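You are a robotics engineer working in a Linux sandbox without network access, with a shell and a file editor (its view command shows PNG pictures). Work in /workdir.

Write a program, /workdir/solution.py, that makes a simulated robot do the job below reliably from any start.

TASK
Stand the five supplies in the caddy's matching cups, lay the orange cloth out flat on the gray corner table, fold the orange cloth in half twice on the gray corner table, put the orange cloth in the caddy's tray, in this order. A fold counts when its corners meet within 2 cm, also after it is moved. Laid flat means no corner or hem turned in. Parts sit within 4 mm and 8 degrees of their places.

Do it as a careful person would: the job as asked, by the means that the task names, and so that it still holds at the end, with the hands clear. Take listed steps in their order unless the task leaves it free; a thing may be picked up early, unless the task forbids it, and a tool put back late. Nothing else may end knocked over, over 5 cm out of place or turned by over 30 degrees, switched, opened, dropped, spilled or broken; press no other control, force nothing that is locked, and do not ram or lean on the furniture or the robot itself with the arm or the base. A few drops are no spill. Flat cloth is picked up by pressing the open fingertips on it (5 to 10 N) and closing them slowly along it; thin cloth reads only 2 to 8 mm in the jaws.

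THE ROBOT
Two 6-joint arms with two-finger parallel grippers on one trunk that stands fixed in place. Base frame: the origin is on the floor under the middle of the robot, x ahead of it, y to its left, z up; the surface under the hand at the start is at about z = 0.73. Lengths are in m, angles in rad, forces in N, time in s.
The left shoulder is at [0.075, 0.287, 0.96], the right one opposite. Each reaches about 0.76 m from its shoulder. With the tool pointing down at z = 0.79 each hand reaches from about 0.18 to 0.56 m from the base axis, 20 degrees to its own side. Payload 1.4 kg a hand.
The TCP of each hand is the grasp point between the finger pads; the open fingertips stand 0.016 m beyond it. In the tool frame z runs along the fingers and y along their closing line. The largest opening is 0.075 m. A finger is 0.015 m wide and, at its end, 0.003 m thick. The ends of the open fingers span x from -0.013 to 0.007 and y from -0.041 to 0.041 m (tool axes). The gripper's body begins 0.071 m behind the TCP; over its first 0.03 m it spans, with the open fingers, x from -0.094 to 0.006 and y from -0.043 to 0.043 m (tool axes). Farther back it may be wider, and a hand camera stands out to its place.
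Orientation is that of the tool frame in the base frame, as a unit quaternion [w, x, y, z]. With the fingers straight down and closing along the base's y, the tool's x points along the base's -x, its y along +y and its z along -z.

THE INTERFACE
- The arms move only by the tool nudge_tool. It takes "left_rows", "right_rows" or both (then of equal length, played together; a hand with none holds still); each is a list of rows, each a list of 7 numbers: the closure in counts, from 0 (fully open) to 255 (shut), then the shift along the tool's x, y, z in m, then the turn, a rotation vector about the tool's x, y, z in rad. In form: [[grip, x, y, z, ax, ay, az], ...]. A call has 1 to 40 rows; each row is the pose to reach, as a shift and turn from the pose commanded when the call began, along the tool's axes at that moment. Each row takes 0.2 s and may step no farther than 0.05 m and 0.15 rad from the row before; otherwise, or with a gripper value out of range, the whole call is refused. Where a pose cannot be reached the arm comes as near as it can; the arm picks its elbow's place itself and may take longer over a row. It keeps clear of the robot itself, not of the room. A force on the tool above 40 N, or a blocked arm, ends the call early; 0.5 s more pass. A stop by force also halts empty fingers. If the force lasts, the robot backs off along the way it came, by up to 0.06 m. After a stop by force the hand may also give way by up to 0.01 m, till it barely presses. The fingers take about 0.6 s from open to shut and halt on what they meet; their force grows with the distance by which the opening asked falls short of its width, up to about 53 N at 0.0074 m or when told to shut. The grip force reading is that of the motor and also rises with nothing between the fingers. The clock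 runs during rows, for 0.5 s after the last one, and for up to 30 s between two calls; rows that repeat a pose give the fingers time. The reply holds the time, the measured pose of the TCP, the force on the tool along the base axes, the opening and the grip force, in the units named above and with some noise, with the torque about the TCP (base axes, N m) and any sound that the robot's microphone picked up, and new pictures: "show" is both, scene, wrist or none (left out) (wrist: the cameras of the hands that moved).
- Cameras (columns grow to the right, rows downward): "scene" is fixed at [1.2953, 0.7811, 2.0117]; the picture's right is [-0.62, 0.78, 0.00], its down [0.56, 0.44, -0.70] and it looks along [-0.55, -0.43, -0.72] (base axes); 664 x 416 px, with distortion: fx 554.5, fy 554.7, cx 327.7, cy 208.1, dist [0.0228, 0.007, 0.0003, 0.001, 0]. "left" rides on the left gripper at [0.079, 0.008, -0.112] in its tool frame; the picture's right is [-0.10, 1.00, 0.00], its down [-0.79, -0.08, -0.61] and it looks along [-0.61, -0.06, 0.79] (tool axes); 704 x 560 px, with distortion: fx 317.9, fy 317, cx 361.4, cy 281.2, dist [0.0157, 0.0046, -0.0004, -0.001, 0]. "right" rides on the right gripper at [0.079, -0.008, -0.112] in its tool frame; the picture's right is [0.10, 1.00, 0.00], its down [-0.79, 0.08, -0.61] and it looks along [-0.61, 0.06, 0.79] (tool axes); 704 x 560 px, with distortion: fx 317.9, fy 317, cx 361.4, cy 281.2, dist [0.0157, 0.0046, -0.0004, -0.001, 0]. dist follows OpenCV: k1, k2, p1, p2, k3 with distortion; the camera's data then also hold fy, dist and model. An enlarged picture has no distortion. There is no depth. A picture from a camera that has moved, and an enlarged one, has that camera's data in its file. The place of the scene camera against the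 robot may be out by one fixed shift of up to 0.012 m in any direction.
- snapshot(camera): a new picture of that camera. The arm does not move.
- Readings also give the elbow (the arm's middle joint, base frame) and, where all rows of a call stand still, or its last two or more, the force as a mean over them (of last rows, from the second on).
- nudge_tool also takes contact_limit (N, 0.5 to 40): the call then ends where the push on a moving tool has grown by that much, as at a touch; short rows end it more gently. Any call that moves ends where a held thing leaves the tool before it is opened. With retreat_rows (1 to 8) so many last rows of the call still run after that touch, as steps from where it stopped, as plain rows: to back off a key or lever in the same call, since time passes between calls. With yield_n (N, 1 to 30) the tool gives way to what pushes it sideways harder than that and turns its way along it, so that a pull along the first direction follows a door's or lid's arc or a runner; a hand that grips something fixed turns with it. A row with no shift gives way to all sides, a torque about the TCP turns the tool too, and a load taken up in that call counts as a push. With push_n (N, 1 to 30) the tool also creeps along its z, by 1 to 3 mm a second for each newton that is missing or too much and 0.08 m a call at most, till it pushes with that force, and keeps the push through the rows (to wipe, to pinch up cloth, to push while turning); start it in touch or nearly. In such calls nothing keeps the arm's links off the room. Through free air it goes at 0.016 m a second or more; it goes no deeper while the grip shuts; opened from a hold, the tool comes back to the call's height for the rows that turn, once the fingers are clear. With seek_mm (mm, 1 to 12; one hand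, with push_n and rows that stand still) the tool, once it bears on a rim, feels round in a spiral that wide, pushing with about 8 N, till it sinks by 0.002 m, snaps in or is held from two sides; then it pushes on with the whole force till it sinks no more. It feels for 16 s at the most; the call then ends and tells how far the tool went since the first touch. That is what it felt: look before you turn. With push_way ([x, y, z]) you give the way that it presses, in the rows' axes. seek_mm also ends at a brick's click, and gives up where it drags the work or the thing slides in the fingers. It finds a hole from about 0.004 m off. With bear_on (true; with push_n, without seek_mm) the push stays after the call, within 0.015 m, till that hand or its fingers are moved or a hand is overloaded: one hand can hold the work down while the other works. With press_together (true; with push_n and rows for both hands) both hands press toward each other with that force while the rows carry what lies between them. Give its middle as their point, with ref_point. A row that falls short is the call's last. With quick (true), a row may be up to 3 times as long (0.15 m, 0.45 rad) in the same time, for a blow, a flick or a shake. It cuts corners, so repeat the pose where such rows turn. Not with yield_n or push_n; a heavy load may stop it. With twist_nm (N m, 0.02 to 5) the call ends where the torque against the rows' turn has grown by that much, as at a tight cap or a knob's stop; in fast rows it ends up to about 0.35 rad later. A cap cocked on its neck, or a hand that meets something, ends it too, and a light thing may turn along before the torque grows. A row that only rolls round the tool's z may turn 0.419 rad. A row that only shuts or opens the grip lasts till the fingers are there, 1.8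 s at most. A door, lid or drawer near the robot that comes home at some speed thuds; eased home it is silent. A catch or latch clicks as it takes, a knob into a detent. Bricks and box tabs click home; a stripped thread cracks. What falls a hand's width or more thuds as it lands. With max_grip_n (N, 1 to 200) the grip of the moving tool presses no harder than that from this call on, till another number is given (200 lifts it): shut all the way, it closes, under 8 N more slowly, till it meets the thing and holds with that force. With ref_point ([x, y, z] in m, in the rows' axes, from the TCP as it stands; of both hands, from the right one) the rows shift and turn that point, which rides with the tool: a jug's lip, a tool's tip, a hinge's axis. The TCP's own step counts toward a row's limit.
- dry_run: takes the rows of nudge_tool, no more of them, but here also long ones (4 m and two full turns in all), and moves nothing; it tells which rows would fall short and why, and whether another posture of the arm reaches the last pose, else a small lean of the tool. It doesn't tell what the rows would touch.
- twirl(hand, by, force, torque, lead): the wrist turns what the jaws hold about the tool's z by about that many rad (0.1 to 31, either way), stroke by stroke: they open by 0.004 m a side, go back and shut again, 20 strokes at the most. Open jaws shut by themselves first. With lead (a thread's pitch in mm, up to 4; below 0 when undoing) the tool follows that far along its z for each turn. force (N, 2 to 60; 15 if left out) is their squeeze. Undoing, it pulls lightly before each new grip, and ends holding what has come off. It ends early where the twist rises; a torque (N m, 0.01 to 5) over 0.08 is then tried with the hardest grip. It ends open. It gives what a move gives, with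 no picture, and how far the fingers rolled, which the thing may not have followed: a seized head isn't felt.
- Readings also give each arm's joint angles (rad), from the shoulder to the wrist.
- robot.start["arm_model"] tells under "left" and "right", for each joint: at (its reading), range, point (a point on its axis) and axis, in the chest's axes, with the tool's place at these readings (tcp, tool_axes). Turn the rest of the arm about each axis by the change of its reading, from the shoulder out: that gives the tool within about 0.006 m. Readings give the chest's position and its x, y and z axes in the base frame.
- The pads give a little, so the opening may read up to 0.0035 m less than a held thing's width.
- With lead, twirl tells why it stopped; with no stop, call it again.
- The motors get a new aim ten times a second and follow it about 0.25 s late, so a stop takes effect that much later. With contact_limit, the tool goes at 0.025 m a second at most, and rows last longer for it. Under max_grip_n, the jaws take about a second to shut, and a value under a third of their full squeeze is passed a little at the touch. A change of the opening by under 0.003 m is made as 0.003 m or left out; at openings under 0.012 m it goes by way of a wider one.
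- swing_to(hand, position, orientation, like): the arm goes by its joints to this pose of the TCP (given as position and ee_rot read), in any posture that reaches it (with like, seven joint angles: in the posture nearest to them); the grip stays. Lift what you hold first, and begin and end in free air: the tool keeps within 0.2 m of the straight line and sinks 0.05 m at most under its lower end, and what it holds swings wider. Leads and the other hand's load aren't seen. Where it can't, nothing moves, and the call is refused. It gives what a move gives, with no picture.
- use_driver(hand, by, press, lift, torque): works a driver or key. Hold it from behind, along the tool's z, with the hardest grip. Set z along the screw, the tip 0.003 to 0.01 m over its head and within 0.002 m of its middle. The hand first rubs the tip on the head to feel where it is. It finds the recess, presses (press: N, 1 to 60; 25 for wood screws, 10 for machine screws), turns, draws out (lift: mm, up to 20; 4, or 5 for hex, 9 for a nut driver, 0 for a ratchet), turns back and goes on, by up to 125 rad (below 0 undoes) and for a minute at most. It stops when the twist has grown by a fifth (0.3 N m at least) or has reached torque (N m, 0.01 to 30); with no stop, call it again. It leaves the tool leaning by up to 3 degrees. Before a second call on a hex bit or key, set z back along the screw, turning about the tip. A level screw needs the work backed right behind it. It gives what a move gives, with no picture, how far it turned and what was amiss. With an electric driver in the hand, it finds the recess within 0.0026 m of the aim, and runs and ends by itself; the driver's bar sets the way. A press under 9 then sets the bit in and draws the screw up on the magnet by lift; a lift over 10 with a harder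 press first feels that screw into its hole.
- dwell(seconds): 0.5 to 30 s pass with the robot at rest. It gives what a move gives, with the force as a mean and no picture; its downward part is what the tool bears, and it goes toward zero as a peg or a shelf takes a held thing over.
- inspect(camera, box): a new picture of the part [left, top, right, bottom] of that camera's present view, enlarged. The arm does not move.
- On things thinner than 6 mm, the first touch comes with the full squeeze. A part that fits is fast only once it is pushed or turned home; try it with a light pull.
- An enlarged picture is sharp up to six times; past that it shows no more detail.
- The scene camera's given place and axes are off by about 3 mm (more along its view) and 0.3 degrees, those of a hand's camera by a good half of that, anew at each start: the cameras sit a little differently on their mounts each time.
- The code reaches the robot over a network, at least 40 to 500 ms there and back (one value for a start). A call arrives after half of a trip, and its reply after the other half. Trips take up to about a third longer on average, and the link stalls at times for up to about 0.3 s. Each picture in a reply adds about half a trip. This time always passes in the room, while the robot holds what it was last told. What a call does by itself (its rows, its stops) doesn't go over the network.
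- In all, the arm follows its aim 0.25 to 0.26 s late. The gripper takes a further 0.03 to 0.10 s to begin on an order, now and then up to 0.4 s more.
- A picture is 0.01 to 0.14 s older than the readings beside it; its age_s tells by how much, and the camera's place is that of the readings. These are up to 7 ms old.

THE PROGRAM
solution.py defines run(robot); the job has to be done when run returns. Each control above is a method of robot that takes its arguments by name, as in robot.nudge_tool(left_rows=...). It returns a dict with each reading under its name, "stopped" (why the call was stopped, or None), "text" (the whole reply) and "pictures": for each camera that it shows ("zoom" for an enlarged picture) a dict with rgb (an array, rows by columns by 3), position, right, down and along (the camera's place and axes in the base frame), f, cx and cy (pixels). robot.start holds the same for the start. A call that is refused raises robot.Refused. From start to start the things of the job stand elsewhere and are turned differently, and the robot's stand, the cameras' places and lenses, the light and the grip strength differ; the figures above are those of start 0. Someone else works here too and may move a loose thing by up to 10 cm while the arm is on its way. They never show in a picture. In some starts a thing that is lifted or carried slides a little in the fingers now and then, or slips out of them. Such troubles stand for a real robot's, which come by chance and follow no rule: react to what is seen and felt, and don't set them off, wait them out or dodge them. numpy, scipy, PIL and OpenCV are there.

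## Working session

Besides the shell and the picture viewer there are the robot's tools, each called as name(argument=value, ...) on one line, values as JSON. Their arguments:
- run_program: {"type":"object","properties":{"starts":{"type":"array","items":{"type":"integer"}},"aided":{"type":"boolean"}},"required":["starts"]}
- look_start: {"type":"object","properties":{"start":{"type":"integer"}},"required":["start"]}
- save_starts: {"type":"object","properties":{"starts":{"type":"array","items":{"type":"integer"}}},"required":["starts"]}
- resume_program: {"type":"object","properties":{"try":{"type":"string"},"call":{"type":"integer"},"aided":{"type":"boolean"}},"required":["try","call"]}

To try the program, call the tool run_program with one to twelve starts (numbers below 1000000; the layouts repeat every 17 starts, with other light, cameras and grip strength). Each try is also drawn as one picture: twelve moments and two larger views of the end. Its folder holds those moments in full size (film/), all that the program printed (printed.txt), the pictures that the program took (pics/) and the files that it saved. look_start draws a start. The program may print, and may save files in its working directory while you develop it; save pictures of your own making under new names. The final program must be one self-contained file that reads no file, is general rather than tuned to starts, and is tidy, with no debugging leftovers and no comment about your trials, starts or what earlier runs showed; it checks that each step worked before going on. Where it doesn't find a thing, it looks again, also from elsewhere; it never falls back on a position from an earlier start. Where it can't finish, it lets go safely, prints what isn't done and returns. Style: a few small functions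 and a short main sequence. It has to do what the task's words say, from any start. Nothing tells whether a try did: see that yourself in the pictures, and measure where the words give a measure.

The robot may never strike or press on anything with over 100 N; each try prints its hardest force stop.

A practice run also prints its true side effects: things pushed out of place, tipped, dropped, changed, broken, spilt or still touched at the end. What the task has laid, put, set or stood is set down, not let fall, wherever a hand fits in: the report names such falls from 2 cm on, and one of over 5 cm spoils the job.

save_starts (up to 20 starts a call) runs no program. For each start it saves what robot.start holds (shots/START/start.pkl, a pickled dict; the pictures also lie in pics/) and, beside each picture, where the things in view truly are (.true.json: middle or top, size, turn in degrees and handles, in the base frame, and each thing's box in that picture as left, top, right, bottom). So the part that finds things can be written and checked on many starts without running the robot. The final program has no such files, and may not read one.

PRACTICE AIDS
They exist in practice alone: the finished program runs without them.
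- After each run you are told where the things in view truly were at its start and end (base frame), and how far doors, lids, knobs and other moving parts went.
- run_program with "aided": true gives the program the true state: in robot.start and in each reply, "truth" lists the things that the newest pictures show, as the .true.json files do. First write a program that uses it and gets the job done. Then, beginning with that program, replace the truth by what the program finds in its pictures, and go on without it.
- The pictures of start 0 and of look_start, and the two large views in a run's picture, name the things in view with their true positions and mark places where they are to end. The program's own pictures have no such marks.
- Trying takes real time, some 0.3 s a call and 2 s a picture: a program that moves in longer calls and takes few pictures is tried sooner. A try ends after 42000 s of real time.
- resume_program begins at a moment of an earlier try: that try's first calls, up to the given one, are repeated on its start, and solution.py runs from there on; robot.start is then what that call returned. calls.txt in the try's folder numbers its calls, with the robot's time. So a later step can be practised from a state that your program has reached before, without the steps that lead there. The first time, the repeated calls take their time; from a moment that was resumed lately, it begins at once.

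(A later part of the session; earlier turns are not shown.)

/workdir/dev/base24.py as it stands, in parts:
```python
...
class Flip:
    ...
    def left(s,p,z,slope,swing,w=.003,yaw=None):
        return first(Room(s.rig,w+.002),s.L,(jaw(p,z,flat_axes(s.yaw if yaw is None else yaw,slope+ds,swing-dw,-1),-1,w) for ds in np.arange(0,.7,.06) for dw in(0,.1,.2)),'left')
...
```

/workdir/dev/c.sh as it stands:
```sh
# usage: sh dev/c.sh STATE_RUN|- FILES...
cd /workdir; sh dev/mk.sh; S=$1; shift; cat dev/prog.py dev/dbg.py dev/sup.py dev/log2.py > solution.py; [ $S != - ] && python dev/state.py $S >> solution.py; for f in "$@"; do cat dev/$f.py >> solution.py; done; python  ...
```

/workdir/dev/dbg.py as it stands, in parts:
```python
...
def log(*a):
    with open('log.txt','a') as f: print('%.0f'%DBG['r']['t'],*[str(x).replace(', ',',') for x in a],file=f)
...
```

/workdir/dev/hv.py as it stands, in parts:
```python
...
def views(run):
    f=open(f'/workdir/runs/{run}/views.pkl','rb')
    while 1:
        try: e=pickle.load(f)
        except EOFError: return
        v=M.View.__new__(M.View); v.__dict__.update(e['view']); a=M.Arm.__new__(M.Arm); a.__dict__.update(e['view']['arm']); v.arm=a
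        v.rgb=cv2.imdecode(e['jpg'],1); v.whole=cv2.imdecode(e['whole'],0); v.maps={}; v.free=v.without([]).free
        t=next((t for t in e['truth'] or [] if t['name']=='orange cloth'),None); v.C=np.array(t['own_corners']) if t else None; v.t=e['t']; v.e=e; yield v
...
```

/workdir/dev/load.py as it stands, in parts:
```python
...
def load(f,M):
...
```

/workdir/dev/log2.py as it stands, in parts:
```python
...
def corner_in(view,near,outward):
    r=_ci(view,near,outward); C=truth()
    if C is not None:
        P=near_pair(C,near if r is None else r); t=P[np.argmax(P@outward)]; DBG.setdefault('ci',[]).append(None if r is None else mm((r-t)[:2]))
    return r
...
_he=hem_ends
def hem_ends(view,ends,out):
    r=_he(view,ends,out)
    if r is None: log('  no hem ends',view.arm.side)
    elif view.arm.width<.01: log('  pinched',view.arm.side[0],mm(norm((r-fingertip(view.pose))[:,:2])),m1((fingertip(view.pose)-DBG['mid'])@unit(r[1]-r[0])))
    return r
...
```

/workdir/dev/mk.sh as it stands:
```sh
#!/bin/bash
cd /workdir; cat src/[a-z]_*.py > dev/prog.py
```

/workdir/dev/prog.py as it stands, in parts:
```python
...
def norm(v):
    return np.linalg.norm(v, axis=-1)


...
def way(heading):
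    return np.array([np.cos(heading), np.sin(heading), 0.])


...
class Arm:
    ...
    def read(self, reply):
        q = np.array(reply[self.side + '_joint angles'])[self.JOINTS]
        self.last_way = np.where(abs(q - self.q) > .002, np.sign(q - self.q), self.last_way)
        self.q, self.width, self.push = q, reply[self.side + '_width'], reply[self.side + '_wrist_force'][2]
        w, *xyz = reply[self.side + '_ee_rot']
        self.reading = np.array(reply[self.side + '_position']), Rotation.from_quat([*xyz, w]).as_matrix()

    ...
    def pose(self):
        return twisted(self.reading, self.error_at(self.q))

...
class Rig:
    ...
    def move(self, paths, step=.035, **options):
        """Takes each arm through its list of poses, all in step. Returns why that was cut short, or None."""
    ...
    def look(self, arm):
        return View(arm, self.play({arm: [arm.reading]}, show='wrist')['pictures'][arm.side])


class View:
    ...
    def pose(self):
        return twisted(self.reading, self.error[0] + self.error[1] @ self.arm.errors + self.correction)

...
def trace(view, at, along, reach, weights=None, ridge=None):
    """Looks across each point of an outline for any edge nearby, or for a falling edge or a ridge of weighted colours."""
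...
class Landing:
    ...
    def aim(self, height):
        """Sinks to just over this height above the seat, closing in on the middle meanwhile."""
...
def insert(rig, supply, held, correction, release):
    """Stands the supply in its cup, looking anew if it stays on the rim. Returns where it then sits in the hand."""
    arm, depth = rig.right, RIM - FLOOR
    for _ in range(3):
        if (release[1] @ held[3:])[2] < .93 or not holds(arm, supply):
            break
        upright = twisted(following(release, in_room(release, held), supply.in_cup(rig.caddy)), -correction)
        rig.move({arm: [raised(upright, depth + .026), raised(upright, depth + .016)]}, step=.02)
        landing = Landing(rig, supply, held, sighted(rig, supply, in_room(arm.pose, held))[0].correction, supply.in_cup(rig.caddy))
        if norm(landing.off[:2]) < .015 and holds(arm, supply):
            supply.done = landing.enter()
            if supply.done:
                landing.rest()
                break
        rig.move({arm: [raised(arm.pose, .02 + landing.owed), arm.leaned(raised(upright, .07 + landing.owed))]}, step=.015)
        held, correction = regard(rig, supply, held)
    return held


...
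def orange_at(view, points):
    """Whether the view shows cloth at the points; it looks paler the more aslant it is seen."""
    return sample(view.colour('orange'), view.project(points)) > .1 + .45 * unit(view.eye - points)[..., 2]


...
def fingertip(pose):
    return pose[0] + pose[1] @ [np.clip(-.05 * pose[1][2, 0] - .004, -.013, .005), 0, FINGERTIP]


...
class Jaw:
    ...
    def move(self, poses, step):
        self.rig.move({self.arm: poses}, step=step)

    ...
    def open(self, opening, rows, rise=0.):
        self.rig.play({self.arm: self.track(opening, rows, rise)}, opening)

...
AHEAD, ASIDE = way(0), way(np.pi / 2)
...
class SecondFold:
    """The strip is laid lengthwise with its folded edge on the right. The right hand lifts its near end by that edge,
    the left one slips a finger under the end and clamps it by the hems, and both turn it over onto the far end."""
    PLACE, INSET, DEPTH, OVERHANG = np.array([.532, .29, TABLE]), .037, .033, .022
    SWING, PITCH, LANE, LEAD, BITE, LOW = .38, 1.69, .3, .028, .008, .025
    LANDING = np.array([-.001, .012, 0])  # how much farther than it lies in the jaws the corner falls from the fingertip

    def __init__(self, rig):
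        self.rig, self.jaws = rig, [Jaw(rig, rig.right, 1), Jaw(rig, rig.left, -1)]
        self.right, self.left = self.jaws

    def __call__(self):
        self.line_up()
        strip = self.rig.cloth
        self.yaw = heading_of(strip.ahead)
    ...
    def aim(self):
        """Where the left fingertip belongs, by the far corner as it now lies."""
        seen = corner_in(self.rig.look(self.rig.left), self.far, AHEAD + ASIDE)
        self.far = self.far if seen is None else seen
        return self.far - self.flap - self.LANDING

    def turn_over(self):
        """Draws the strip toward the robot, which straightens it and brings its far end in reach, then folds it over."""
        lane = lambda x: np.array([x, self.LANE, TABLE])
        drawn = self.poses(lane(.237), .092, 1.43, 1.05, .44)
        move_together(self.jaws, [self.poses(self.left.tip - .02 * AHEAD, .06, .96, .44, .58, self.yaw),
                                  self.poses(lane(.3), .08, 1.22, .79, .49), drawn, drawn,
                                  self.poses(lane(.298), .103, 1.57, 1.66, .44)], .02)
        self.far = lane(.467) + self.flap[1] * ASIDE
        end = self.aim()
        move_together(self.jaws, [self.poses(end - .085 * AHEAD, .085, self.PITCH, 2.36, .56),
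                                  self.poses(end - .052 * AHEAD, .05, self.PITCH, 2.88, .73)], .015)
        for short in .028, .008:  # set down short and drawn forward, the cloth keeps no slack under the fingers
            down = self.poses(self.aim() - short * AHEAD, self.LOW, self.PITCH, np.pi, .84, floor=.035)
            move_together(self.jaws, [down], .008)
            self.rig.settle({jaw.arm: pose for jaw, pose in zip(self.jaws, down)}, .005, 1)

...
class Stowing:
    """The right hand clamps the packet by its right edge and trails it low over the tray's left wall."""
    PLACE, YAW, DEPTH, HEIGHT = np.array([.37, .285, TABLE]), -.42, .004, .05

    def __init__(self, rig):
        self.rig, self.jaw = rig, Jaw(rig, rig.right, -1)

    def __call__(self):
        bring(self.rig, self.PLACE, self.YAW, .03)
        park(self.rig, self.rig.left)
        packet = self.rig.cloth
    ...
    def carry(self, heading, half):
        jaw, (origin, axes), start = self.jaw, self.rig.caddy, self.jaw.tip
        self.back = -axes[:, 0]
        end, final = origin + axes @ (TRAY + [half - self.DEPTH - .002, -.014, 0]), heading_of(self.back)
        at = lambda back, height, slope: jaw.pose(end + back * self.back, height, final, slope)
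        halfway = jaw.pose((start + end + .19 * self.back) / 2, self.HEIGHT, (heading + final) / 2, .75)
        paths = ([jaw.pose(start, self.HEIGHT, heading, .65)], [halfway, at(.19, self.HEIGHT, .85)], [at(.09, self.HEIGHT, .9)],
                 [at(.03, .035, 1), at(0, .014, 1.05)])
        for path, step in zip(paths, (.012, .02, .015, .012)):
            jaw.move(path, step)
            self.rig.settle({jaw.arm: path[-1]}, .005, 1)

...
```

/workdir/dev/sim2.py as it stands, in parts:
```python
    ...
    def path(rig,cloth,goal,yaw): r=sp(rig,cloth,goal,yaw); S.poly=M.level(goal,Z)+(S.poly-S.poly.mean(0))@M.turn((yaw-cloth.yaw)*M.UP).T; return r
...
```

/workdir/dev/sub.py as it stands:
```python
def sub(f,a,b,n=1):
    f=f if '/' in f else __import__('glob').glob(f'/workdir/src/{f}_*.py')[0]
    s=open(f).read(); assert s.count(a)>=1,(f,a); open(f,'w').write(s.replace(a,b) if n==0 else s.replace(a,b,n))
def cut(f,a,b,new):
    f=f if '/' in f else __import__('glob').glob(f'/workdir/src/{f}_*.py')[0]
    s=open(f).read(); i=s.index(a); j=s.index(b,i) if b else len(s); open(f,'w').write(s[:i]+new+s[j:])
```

```bash
cd /workdir; for r in 044_start638 044_start642 044_start635 044_start629 043_start636; do echo $r; t=$(grep ' gap' runs/$r/log.txt | tail -1 | awk '{print $1}'); grep ' gap\|scoop' runs/$r/log.txt | tail -2; awk -v t=$t '$2>t-2.5 && $2<t+13' runs/$r/trace.txt | sed -e 's/q\[[^]]*\]//' -e "s/'push_way': \[[^]]*\]//" | cut -c1-130; done
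```

```text
044_start638
382   gap 24
397  scoop 8.8 tip [-3,-14,23] moved [[6,-34],[8,-32],[8,-33],[7,-33]] r6
191 379.7 {'left_rows': 3} | l [0.39  0.324 0.753]  w0.03 F[-1.4, 1.7, 5.1] 
192 381.2 {'push_n': 4, , 'left_rows': 4} | l [0.39  0.324 0.753]  w0.0299 F[-0.3, 0.8, 6.6] 
193 382.2 {'show': 'wrist', 'right_rows': 1} | r [0.348 0.2   0.764]  w0.0498 F[-1.9, -2.1, 4.0] 
194 384.5 {'push_n': 4, , 'left_rows': 7} | l [0.39  0.299 0.752]  w0.03 F[3.9, 2.8, 7.6] 
195 385.7 {'push_n': 4, , 'left_rows': 2} | l [0.388 0.29  0.752]  w0.03 F[1.8, 2.9, 7.0] 
196 387.2 {'right_rows': 4} | r [0.349 0.201 0.765]  w0.0499 F[-1.0, -1.3, 0.4] 
197 388.8 {'right_rows': 4} | r [0.347 0.197 0.767]  w0.0499 F[0.5, 1.4, -3.6] 
198 389.8 {'show': 'wrist', 'right_rows': 1} | r [0.347 0.197 0.767]  w0.0499 F[1.6, 1.3, -3.1] 
199 390.8 {'show': 'wrist', 'left_rows': 1} | l [0.388 0.29  0.752]  w0.03 F[2.1, 2.7, 7.8] 
200 392.7 {'right_rows': 5} | r [0.346 0.197 0.768]  w0.016 F[-0.4, 0.1, 1.4] 
201 394.1 {'max_grip_n': 25, 'right_rows': 1} | r [0.346 0.197 0.767]  w0.0105 F[0.7, 0.1, 0.7] 
044_start642
341   gap 23
355  scoop 10.6 tip [-2,-15,23] moved [[9,-33],[11,-30],[11,-30],[10,-31]] 
189 339.2 {'left_rows': 3} | l [0.368 0.33  0.752]  w0.0298 F[-0.8, -0.1, 4.0] 
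190 340.6 {'push_n': 4, , 'left_rows': 4} | l [0.368 0.33  0.751]  w0.0298 F[-0.3, 1.2, 5.5] 
191 341.4 {'show': 'wrist', 'right_rows': 1} | r [0.328 0.207 0.764]  w0.0502 F[-1.2, -3.9, 4.3] 
192 343.6 {'push_n': 4, , 'left_rows': 7} | l [0.369 0.306 0.751]  w0.0301 F[0.6, 3.6, 8.2] 
193 344.6 {'push_n': 4, , 'left_rows': 2} | l [0.368 0.297 0.751]  w0.0298 F[2.3, 3.9, 7.7] 
194 346.0 {'right_rows': 4} | r [0.328 0.208 0.765]  w0.0506 F[-0.4, -2.7, 2.0] 
195 347.4 {'right_rows': 4} | r [0.326 0.205 0.769]  w0.0506 F[1.4, 1.8, -2.2] 
196 348.2 {'show': 'wrist', 'right_rows': 1} | r [0.326 0.205 0.769]  w0.0506 F[1.5, 1.4, -2.6] 
197 349.1 {'show': 'wrist', 'left_rows': 1} | l [0.368 0.297 0.751]  w0.0298 F[2.6, 4.0, 6.3] 
198 350.8 {'right_rows': 5} | r [0.326 0.203 0.769]  w0.0163 F[0.0, 1.4, 1.4] 
199 351.9 {'max_grip_n': 25, 'right_rows': 1} | r [0.326 0.203 0.768]  w0.0122 F[0.2, 2.1, -0.1] 
200 353.4 {'max_grip_n': 200, 'right_rows': 2} | r [0.327 0.202 0.767]  w0.0106 F[-0.1, -0.2, 1.9] 
044_start635
338   gap 19
349  scoop 3.6 tip [-3,-14,20] moved [[7,-22],[7,-23],[7,-23],[7,-23]] r4
185 335.7 {'left_rows': 3} | l [0.37  0.332 0.753]  w0.03 F[-1.1, 1.9, 5.1] 
186 337.1 {'push_n': 4, , 'left_rows': 4} | l [0.37  0.332 0.752]  w0.0299 F[0.7, 3.8, 7.4] 
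187 337.9 {'show': 'wrist', 'right_rows': 1} | r [0.331 0.21  0.761]  w0.0498 F[-1.8, -2.9, 4.5] 
188 339.7 {'push_n': 4, , 'left_rows': 6} | l [0.373 0.309 0.752]  w0.03 F[2.1, 4.4, 6.8] 
189 341.1 {'right_rows': 4} | r [0.333 0.21  0.763]  w0.05 F[-1.3, -2.9, 0.2] 
190 342.5 {'right_rows': 4} | r [0.33  0.209 0.765]  w0.05 F[1.4, 1.3, -2.8] 
191 343.3 {'show': 'wrist', 'right_rows': 1} | r [0.33  0.208 0.765]  w0.05 F[3.1, 1.9, -2.4] 
192 344.2 {'show': 'wrist', 'left_rows': 1} | l [0.373 0.309 0.752]  w0.03 F[1.5, 3.5, 7.4] 
193 345.9 {'right_rows': 5} | r [0.328 0.203 0.762]  w0.0163 F[-0.8, 0.9, 1.1] 
194 346.8 {'max_grip_n': 25, 'right_rows': 1} | r [0.328 0.203 0.762]  w0.0101 F[-0.3, 0.6, 2.4] 
195 347.8 {'max_grip_n': 200, 'right_rows': 2} | r [0.329 0.203 0.762]  w0.0036 F[-0.3, 0.3, 1.2] 
196 349.2 {'left_rows': 4} | l [0.365 0.328 0.785]  w0.03 F[-1.8, -0.9, -2.1] 
044_start629
333   gap 22
347  scoop 2.5 tip [-2,-14,25] moved [[8,-32],[9,-32],[9,-32],[8,-32]] 
186 331.3 {'left_rows': 3} | l [0.381 0.329 0.749]  w0.0299 F[1.1, 1.5, 2.1] 
187 332.7 {'push_n': 4, , 'left_rows': 4} | l [0.381 0.328 0.748]  w0.0299 F[-2.4, -0.4, 5.7] 
188 333.4 {'show': 'wrist', 'right_rows': 1} | r [0.349 0.2   0.761]  w0.0497 F[-1.8, -2.5, 4.1] 
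189 335.5 {'push_n': 4, , 'left_rows': 7} | l [0.384 0.305 0.747]  w0.0299 F[2.6, 4.5, 6.5] 
190 336.4 {'push_n': 4, , 'left_rows': 2} | l [0.383 0.296 0.748]  w0.0299 F[1.5, 4.1, 7.3] 
191 337.8 {'right_rows': 4} | r [0.349 0.2   0.762]  w0.0497 F[-1.5, -2.2, 2.3] 
192 339.2 {'right_rows': 4} | r [0.348 0.199 0.767]  w0.0497 F[1.0, 1.7, -2.2] 
193 339.9 {'show': 'wrist', 'right_rows': 1} | r [0.348 0.199 0.767]  w0.0497 F[1.2, 0.3, -2.1] 
194 340.7 {'show': 'wrist', 'left_rows': 1} | l [0.383 0.296 0.748]  w0.0299 F[2.3, 3.1, 7.0] 
195 342.4 {'right_rows': 5} | r [0.349 0.196 0.766]  w0.0158 F[-0.1, 0.6, 1.9] 
196 344.2 {'max_grip_n': 25, 'right_rows': 1} | r [0.349 0.195 0.766]  w0.0029 F[-0.8, 1.1, 0.1] 
197 345.2 {'max_grip_n': 200, 'right_rows': 2} | r [0.349 0.195 0.766]  w0.0025 F[-0.2, 0.0, 0.8] 
043_start636
424   gap 20
441  scoop 3.1 tip [-3,-12,26] moved [[8,-30],[7,-29],[8,-30],[6,-29]] r6
190 422.6 {'push_n': 4, , 'left_rows': 4} | l [0.392 0.308 0.754]  w0.0299 F[-2.0, 1.1, 7.9] 
191 423.7 {'show': 'wrist', 'right_rows': 1} | r [0.355 0.183 0.762]  w0.0497 F[-1.8, -3.1, 4.6] 
192 426.1 {'push_n': 4, , 'left_rows': 6} | l [0.393 0.286 0.754]  w0.0299 F[2.7, 3.9, 8.6] 
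193 427.4 {'push_n': 4, , 'left_rows': 2} | l [0.392 0.278 0.754]  w0.0299 F[2.7, 3.6, 5.6] 
194 429.3 {'right_rows': 4} | r [0.355 0.184 0.763]  w0.0499 F[0.1, -1.4, 2.4] 
195 431.0 {'right_rows': 4} | r [0.354 0.182 0.769]  w0.0499 F[1.1, 1.2, -2.7] 
196 432.1 {'show': 'wrist', 'right_rows': 1} | r [0.354 0.182 0.769]  w0.0499 F[1.4, 1.3, -1.9] 
197 433.4 {'show': 'wrist', 'left_rows': 1} | l [0.392 0.278 0.754]  w0.0299 F[3.0, 4.1, 6.6] 
198 435.5 {'right_rows': 5} | r [0.352 0.181 0.768]  w0.0158 F[0.3, 1.2, 1.3] 
```

```bash
cd /workdir; for d in runs/04[234]_start*; do python - $d <<'E'
import sys,re,numpy as np
L=open(sys.argv[1]+'/log.txt').read()
g=re.findall(r' gap (\d+)',L); s=re.findall(r'scoop ([\d.]+) tip (\[.*?\]) moved (\[\[.*?\]\])',L); sp=re.findall(r'span (\[.*?\])',L)
print(sys.argv[1][5:],[(int(round(np.linalg.norm(np.mean(eval(b[2]),0))-int(a))),b[0],b[1]) for a,b in zip(g,s)],sp,re.findall(r'fold2 =(\d+)',L),re.findall(r'tray =(\d+)',L))
E
done; python - <<'E'
import pickle,numpy as np
R=pickle.load(open('/workdir/dev/z13.pkl','rb'))
for use in (('042','043','044'),('043','044')):
    Q=[r for r in R if r['run'] in use]
    G=np.array([[r['run']==k for k in use] for r in Q],float)
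    X=np.c_[G,[r['fs'][-1]-9 for r in Q],[r['span'][1]+97 for r in Q]]
    Y=np.array([r['off']+r['go'] for r in Q]); c=np.linalg.lstsq(X,Y,rcond=None)[0]; print(c.round(2),np.sqrt(((Y-X@c)**2).sum(0)/(len(Q)-X.shape[1])), np.mean([r['go'] for r in Q],0))
E
```

```text
042_start620 [(-8, '2.5', '[1,-12,16]'), (8, '8.8', '[-3,-13,12]')] ['[-6,-80,23]'] ['12'] ['13']
042_start621 [(-5, '2.5', '[-2,-10,15]'), (8, '3.6', '[-7,-18,20]')] ['[-8,-82,21]'] ['13'] ['18']
042_start622 [(-7, '2.4', '[2,-12,16]'), (9, '6.0', '[-4,-10,15]')] ['[-12,-105,27]'] ['15'] ['10']
042_start623 [(-6, '2.6', '[-3,-15,7]'), (11, '2.7', '[-1,-16,25]')] ['[-11,-84,21]'] ['14'] ['16']
042_start624 [(-4, '2.5', '[1,-14,11]'), (11, '2.9', '[-3,-10,17]')] ['[-8,-89,23]'] ['10'] ['24']
042_start625 [(-11, '2.2', '[-1,-10,18]'), (11, '8.1', '[-3,-14,24]')] ['[-11,-106,27]'] ['9'] ['13']
042_start626 [(-5, '2.4', '[-1,-9,17]'), (12, '3.0', '[-4,-4,31]')] ['[-8,-86,21]'] ['14'] ['18']
042_start627 [(-16, '2.0', '[3,-17,11]'), (14, '3.3', '[1,-14,22]')] ['[-10,-108,23]'] ['18'] ['17']
042_start628 [(1, '2.5', '[0,-8,16]'), (8, '8.5', '[-4,-12,14]')] ['[-8,-98,22]'] ['10'] ['20']
042_start629 [(-11, '2.5', '[2,-10,13]'), (13, '2.9', '[-3,-12,27]')] ['[-8,-99,30]'] ['22'] ['26']
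042_start630 [(-7, '2.2', '[-2,-11,16]'), (0, '2.9', '[-2,-9,18]')] ['[-13,-103,25]'] ['11'] ['7']
042_start631 [(-6, '2.8', '[-1,-16,10]'), (3, '1.8', '[-5,-15,22]')] ['[-7,-92,23]'] ['9'] ['11']
043_start627 [(-12, '1.5', '[-1,-11,30]'), (13, '3.5', '[-3,-19,18]')] ['[-2,-111,26]'] ['8'] ['7']
043_start629 [(-5, '2.5', '[4,-14,25]'), (12, '2.9', '[-5,-13,25]')] ['[-2,-94,30]'] ['15'] ['20']
043_start632 [(-1, '2.1', '[3,-16,22]'), (8, '3.0', '[-5,-17,20]')] ['[-4,-105,19]'] ['10'] ['13']
043_start633 [(-3, '2.3', '[-4,-14,22]'), (11, '2.7', '[-4,-11,26]')] ['[-4,-101,28]'] ['12'] ['12']
043_start634 [(-8, '2.1', '[-1,-11,26]'), (4, '2.7', '[-2,-13,26]')] ['[-3,-108,22]'] ['13'] ['13']
043_start635 [(-3, '2.5', '[-2,-13,24]'), (10, '3.2', '[-3,-13,21]')] ['[-2,-97,22]'] ['19'] ['24']
043_start636 [(-8, '2.2', '[1,-16,22]'), (10, '3.1', '[-3,-12,26]')] ['[-3,-108,22]'] ['13'] ['19']
043_start637 [(-6, '2.5', '[0,-16,22]'), (9, '3.0', '[-1,-12,26]')] ['[1,-93,21]'] ['11'] ['13']
043_start638 [(-2, '2.3', '[0,-10,28]'), (3, '2.6', '[-5,-13,28]')] ['[-3,-100,25]'] ['19'] ['23']
043_start639 [(-3, '2.7', '[2,-11,26]'), (10, '3.0', '[-3,-13,25]')] ['[-3,-92,23]'] ['9'] ['13']
043_start640 [(-6, '2.6', '[2,-18,19]'), (13, '2.9', '[-4,-20,20]')] ['[-2,-93,23]'] ['33'] ['41']
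043_start641 [(-5, '2.5', '[-2,-13,25]'), (12, '3.2', '[-2,-13,24]')] ['[-3,-88,21]'] ['15'] ['19']
044_start629 [(-7, '2.5', '[-3,-13,21]'), (11, '2.5', '[-2,-14,25]')] ['[-4,-90,26]'] ['13'] ['16']
044_start635 [(-3, '2.5', '[-5,-16,19]'), (5, '3.6', '[-3,-14,20]')] ['[0,-93,25]'] ['13'] ['12']
044_start638 [(-2, '2.5', '[-2,-11,27]'), (10, '8.8', '[-3,-14,23]')] ['[-3,-95,21]'] ['13'] ['23']
044_start640 [(-8, '2.6', '[-1,-13,26]'), (10, '3.1', '[-4,-11,25]')] ['[-4,-90,20]'] ['11'] ['11']
044_start642 [(-2, '2.6', '[2,-16,25]'), (10, '10.6', '[-2,-15,23]')] ['[-5,-97,25]'] ['15'] ['16']
044_start643 [(-6, '2.5', '[0,-17,24]'), (9, '3.1', '[-2,-14,25]')] ['[-3,-97,23]'] ['22'] ['18']
[[ 3.77 -0.34]
 [-0.93  5.21]
 [ 5.78 -7.41]
 [-1.    0.45]
 [-0.19  0.35]] [2.31943789 3.64114457] [-0.03448276 -1.03448276]
[[-0.73  5.13]
 [ 5.28 -7.06]
 [-0.83  0.28]
 [-0.13  0.33]] [2.31011025 3.66826119] [ 0.05882353 -1.05882353]
```

```bash
cd /workdir; for d in runs/04[34]_start*; do python - $d <<'E'
import sys,re,numpy as np
L=open(sys.argv[1]+'/log.txt').read(); T=open(sys.argv[1]+'/trace.txt').read().splitlines()
out=[]
for t,g in re.findall(r'(\d+) +gap (\d+)',L):
    rows=[l for l in T if 'push_n' in l and "'left_rows'" in l and float(t)-3<float(l.split()[1])<float(t)+7]
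    P=np.array([[float(x) for x in re.findall(r'\| l \[(.*?)\]',l)[0].split()] for l in rows])
    out.append((np.linalg.norm((P[1:]-P[0])[:,:2],axis=1)*1000-int(g)).round())
print(sys.argv[1][5:],out,re.findall(r'scoop ([\d.]+)',L),re.findall(r'span (\[.*?\])',L))
E
done
```

```text
043_start627 [array([6.]), array([-3., 11.])] ['1.5', '3.5'] ['[-2,-111,26]']
043_start629 [array([ 5., 15.]), array([-1., 10.])] ['2.5', '2.9'] ['[-2,-94,30]']
043_start632 [array([ 6., 15.]), array([1., 9.])] ['2.1', '3.0'] ['[-4,-105,19]']
043_start633 [array([ 2., 14.]), array([ 2., 10.])] ['2.3', '2.7'] ['[-4,-101,28]']
043_start634 [array([6.]), array([4.])] ['2.1', '2.7'] ['[-3,-108,22]']
043_start635 [array([ 4., 13.]), array([ 3., 11.])] ['2.5', '3.2'] ['[-2,-97,22]']
043_start636 [array([ 4., 13.]), array([ 2., 10.])] ['2.2', '3.1'] ['[-3,-108,22]']
043_start637 [array([ 3., 13.]), array([ 0., 10.])] ['2.5', '3.0'] ['[1,-93,21]']
043_start638 [array([ 6., 13.]), array([3.])] ['2.3', '2.6'] ['[-3,-100,25]']
043_start639 [array([ 4., 14.]), array([-2., 11.])] ['2.7', '3.0'] ['[-3,-92,23]']
043_start640 [array([ 3., 14.]), array([ 0., 11.])] ['2.6', '2.9'] ['[-2,-93,23]']
043_start641 [array([ 4., 13.]), array([ 1., 10.])] ['2.5', '3.2'] ['[-3,-88,21]']
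044_start629 [array([ 5., 14.]), array([ 1., 10.])] ['2.5', '2.5'] ['[-4,-90,26]']
044_start635 [array([ 4., 14.]), array([4.])] ['2.5', '3.6'] ['[0,-93,25]']
044_start638 [array([ 5., 14.]), array([ 1., 10.])] ['2.5', '8.8'] ['[-3,-95,21]']
044_start640 [array([ 5., 13.]), array([ 2., 11.])] ['2.6', '3.1'] ['[-4,-90,20]']
044_start642 [array([ 5., 15.]), array([ 1., 10.])] ['2.6', '10.6'] ['[-5,-97,25]']
044_start643 [array([ 4., 13.]), array([ 1., 11.])] ['2.5', '3.1'] ['[-3,-97,23]']
```

```bash
cd /workdir; cp -r src dev/old/src044; cat > dev/e45.py <<'E'
import sys; sys.path.insert(0,'/workdir/dev')
from sub import *
sub('f','''    for _ in range(3):
        short = fingertip(left.pose) @ ahead - goal
        if short > .003:
            rig.move({left: [(left.pose[0] - (short + .005) * ahead, left.pose[1])]}, step=.005, **pressing)
''','''    for lag in .004, 0, 0:  # only the first push loses way to friction
        short = fingertip(left.pose) @ ahead - goal
        if short > .0015:
            rig.move({left: [(left.pose[0] - (short + lag) * ahead, left.pose[1])]}, step=.005, **pressing)
''')
sub('e','''def hem_ends(''','''def skew_at(view, corner):
    """How far the cloth's far edge, which runs to the right from this corner, is turned to the left."""
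    steps = np.arange(.01, .11, .01)
    lines = corner - steps[:, None, None] * way(np.pi / 2) + np.arange(.055, -.025, -.001)[:, None] * way(0)
    return np.clip(-np.polyfit(steps, .001 * orange_at(view, lines).argmax(1), 1)[0], -.05, .35)


def hem_ends(''')
sub('g','.3, .028, .008, .025','.3, .028, .014, .025')
sub('g','''    LANDING = np.array([-.001, .012, 0])  # how much farther than it lies in the jaws the corner falls from the fingertip
''','''    LANDING = np.array([[.01, .007, 0],  # how much farther than it lies in the jaws the corner falls from the fingertip,
                        [-.053, .021, 0],  # how that changes with the strip's skew,
                        [-.16, .34, 0]])  # and with the slack between the hands
''')
sub('g','''        seen = corner_in(self.rig.look(self.rig.left), self.far, AHEAD + ASIDE)
        self.far = self.far if seen is None else seen
        return self.far - self.flap - self.LANDING
''','''        view, slack = self.rig.look(self.rig.left), np.clip(self.span[1] + .097, -.015, .017)
        seen = corner_in(view, self.far, AHEAD + ASIDE)
        if seen is not None:
            self.far, self.skew = seen, skew_at(view, seen)
        return self.far - self.flap - [1, self.skew, slack] @ self.LANDING
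''')
sub('g','''        self.far = lane(.467) + self.flap[1] * ASIDE
''','''        self.far, self.skew = lane(.467) + self.flap[1] * ASIDE, .12
''')
sub('g','-.42, .004, .05','-.42, .006, .05')
sub('g','[half - self.DEPTH - .002, -.014, 0]','[half - .003, -.014, 0]')
E
python dev/e45.py; sh dev/mk.sh; cat > dev/z16.py <<'E'
import sys; sys.path.insert(0,'/workdir/dev')
import glob,re,numpy as np,pickle
from hv import *
np.set_printoptions(precision=0,suppress=True,linewidth=220)
for r in pickle.load(open('dev/z13.pkl','rb')):
    L=open(r['d']+'/log.txt').read(); aims=[(float(t),np.array(eval(p))/1000) for t,p in re.findall(r'(\d+) +aim far (\[.*?\])',L)]
    V=[v for v in views(r['d'][5:]) if v.arm.side=='left' and v.t>aims[0][0]-2 and v.t<aims[-1][0]+1]
    print(r['d'][5:],np.array(r['fs']),np.degrees([M.skew_at(min(V,key=lambda v:abs(v.t-t)),np.r_[p,M.TABLE+.003]) for t,p in aims]))
E
python dev/z16.py; grep -n "aim\|LANDING\|DEPTH\|BITE" dev/log2.py dev/sim2.py dev/exp3[12].py
```

```text
042_start620 [3. 4. 4. 6. 6. 6.] [3. 4. 4. 6. 6. 6.]
042_start621 [6. 6. 7. 8. 8. 8.] [6. 6. 7. 8. 8. 8.]
042_start622 [3. 3. 4. 5. 5. 5.] [3. 3. 4. 5. 5. 5.]
042_start623 [4. 4. 5. 5. 5. 6.] [4. 4. 5. 5. 5. 6.]
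042_start624 [2. 2. 3. 3. 3. 2.] [2. 2. 3. 3. 3. 2.]
042_start625 [ 8.  9. 12. 17. 17. 17.] [ 8.  9. 13. 18. 18. 18.]
042_start626 [10.  9.  9.  9.  9.  9.] [10.  9.  9.  9.  9.  9.]
042_start627 [6. 6. 6. 8. 8. 8.] [6. 6. 6. 9. 9. 8.]
042_start628 [5. 5. 5. 8. 8. 8.] [5. 5. 5. 8. 8. 8.]
042_start629 [ 8.  9. 14. 19. 20. 19.] [ 8.  9. 15. 20. 20. 20.]
042_start630 [4. 5. 7. 8. 7. 8.] [4. 5. 7. 8. 7. 8.]
042_start631 [ 6.  6.  6. 12. 12. 12.] [ 6.  6.  6. 12. 12. 12.]
043_start627 [10.  8.  9.  8.  8.] [10.  8.  9.  9.  8.]
043_start629 [13. 12. 12. 16. 16. 16.] [13. 12. 13. 17. 16. 16.]
043_start632 [3. 3. 5. 5. 6. 5.] [3. 3. 5. 5. 6. 5.]
043_start633 [ 9.  8.  9. 11. 10. 10.] [ 9.  8.  9. 11. 10. 10.]
043_start634 [ 8.  7.  9. 13. 12. 12.] [ 8.  7.  9. 13. 12. 13.]
043_start635 [10.  9.  9.  9.  9.  9.] [10.  9.  9.  9.  9.  9.]
043_start636 [ 3.  3.  5. 13. 13. 13.] [ 3.  3.  5. 13. 14. 13.]
043_start637 [7. 6. 6. 6. 6. 6.] [7. 6. 6. 6. 6. 6.]
043_start638 [9. 8. 8. 8. 8. 8.] [9. 8. 8. 8. 8. 8.]
043_start639 [2. 3. 3. 2. 3. 3.] [2. 3. 3. 2. 3. 3.]
043_start641 [7. 6. 6. 6. 6. 6.] [7. 6. 6. 6. 6. 6.]
044_start629 [ 8.  8.  9. 17. 16. 16.] [ 8.  8.  9. 17. 17. 17.]
044_start635 [6. 5. 6. 7. 7. 7.] [6. 5. 6. 7. 7. 7.]
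044_start638 [ 7.  6.  8. 12. 12. 12.] [ 7.  6.  8. 13. 12. 12.]
044_start640 [ 8.  8. 10. 13. 13. 13.] [ 8.  8. 10. 13. 13. 13.]
044_start642 [9. 8. 9. 9. 8. 8.] [9. 8. 9. 9. 8. 8.]
044_start643 [6. 7. 7. 9. 8.] [6. 7. 7. 9. 8.]
dev/log2.py:59:def _aim(r,s):
dev/log2.py:61:    log('  aim far',mm(s.far[:2]),'go',mm((r-tip)[:2]),'h',mm(tip[2]-TABLE),'T',[mm(t-tip) for t in C[o[2:]]],'ci',DBG.pop('ci',''),W(s.rig),alt())
dev/log2.py:62:around(SecondFold,'aim',after=_aim)
```

```bash
cd /workdir
sed -i "s/log('  aim far',mm(s.far\[:2\]),/log('  aim far',mm(s.far[:2]),'skew %.0f'%np.degrees(s.skew),/" dev/log2.py; sh dev/c.sh - exp32; timeout 500 python dev/sim2.py 1 4 2>&1 | tail -8
```

```text
undefined STATE in resumed
Done.
1 293 [] [(6, 0, 1, 155)] [] slides 8 ['r4 r4', '', '']    2.0  supplies []
Done.
4 292 [] [(6, 0, 1, 154)] [] slides 8 ['r4 r8 r12 r12 r8', 'r6', '']    2.0  supplies [(10, 5, 'r', 175), (13, 5, 'r', 178), (13, 5, 'r', 179), (13, 5, 'r', 180), (14, 6, 'r', 147)]
```

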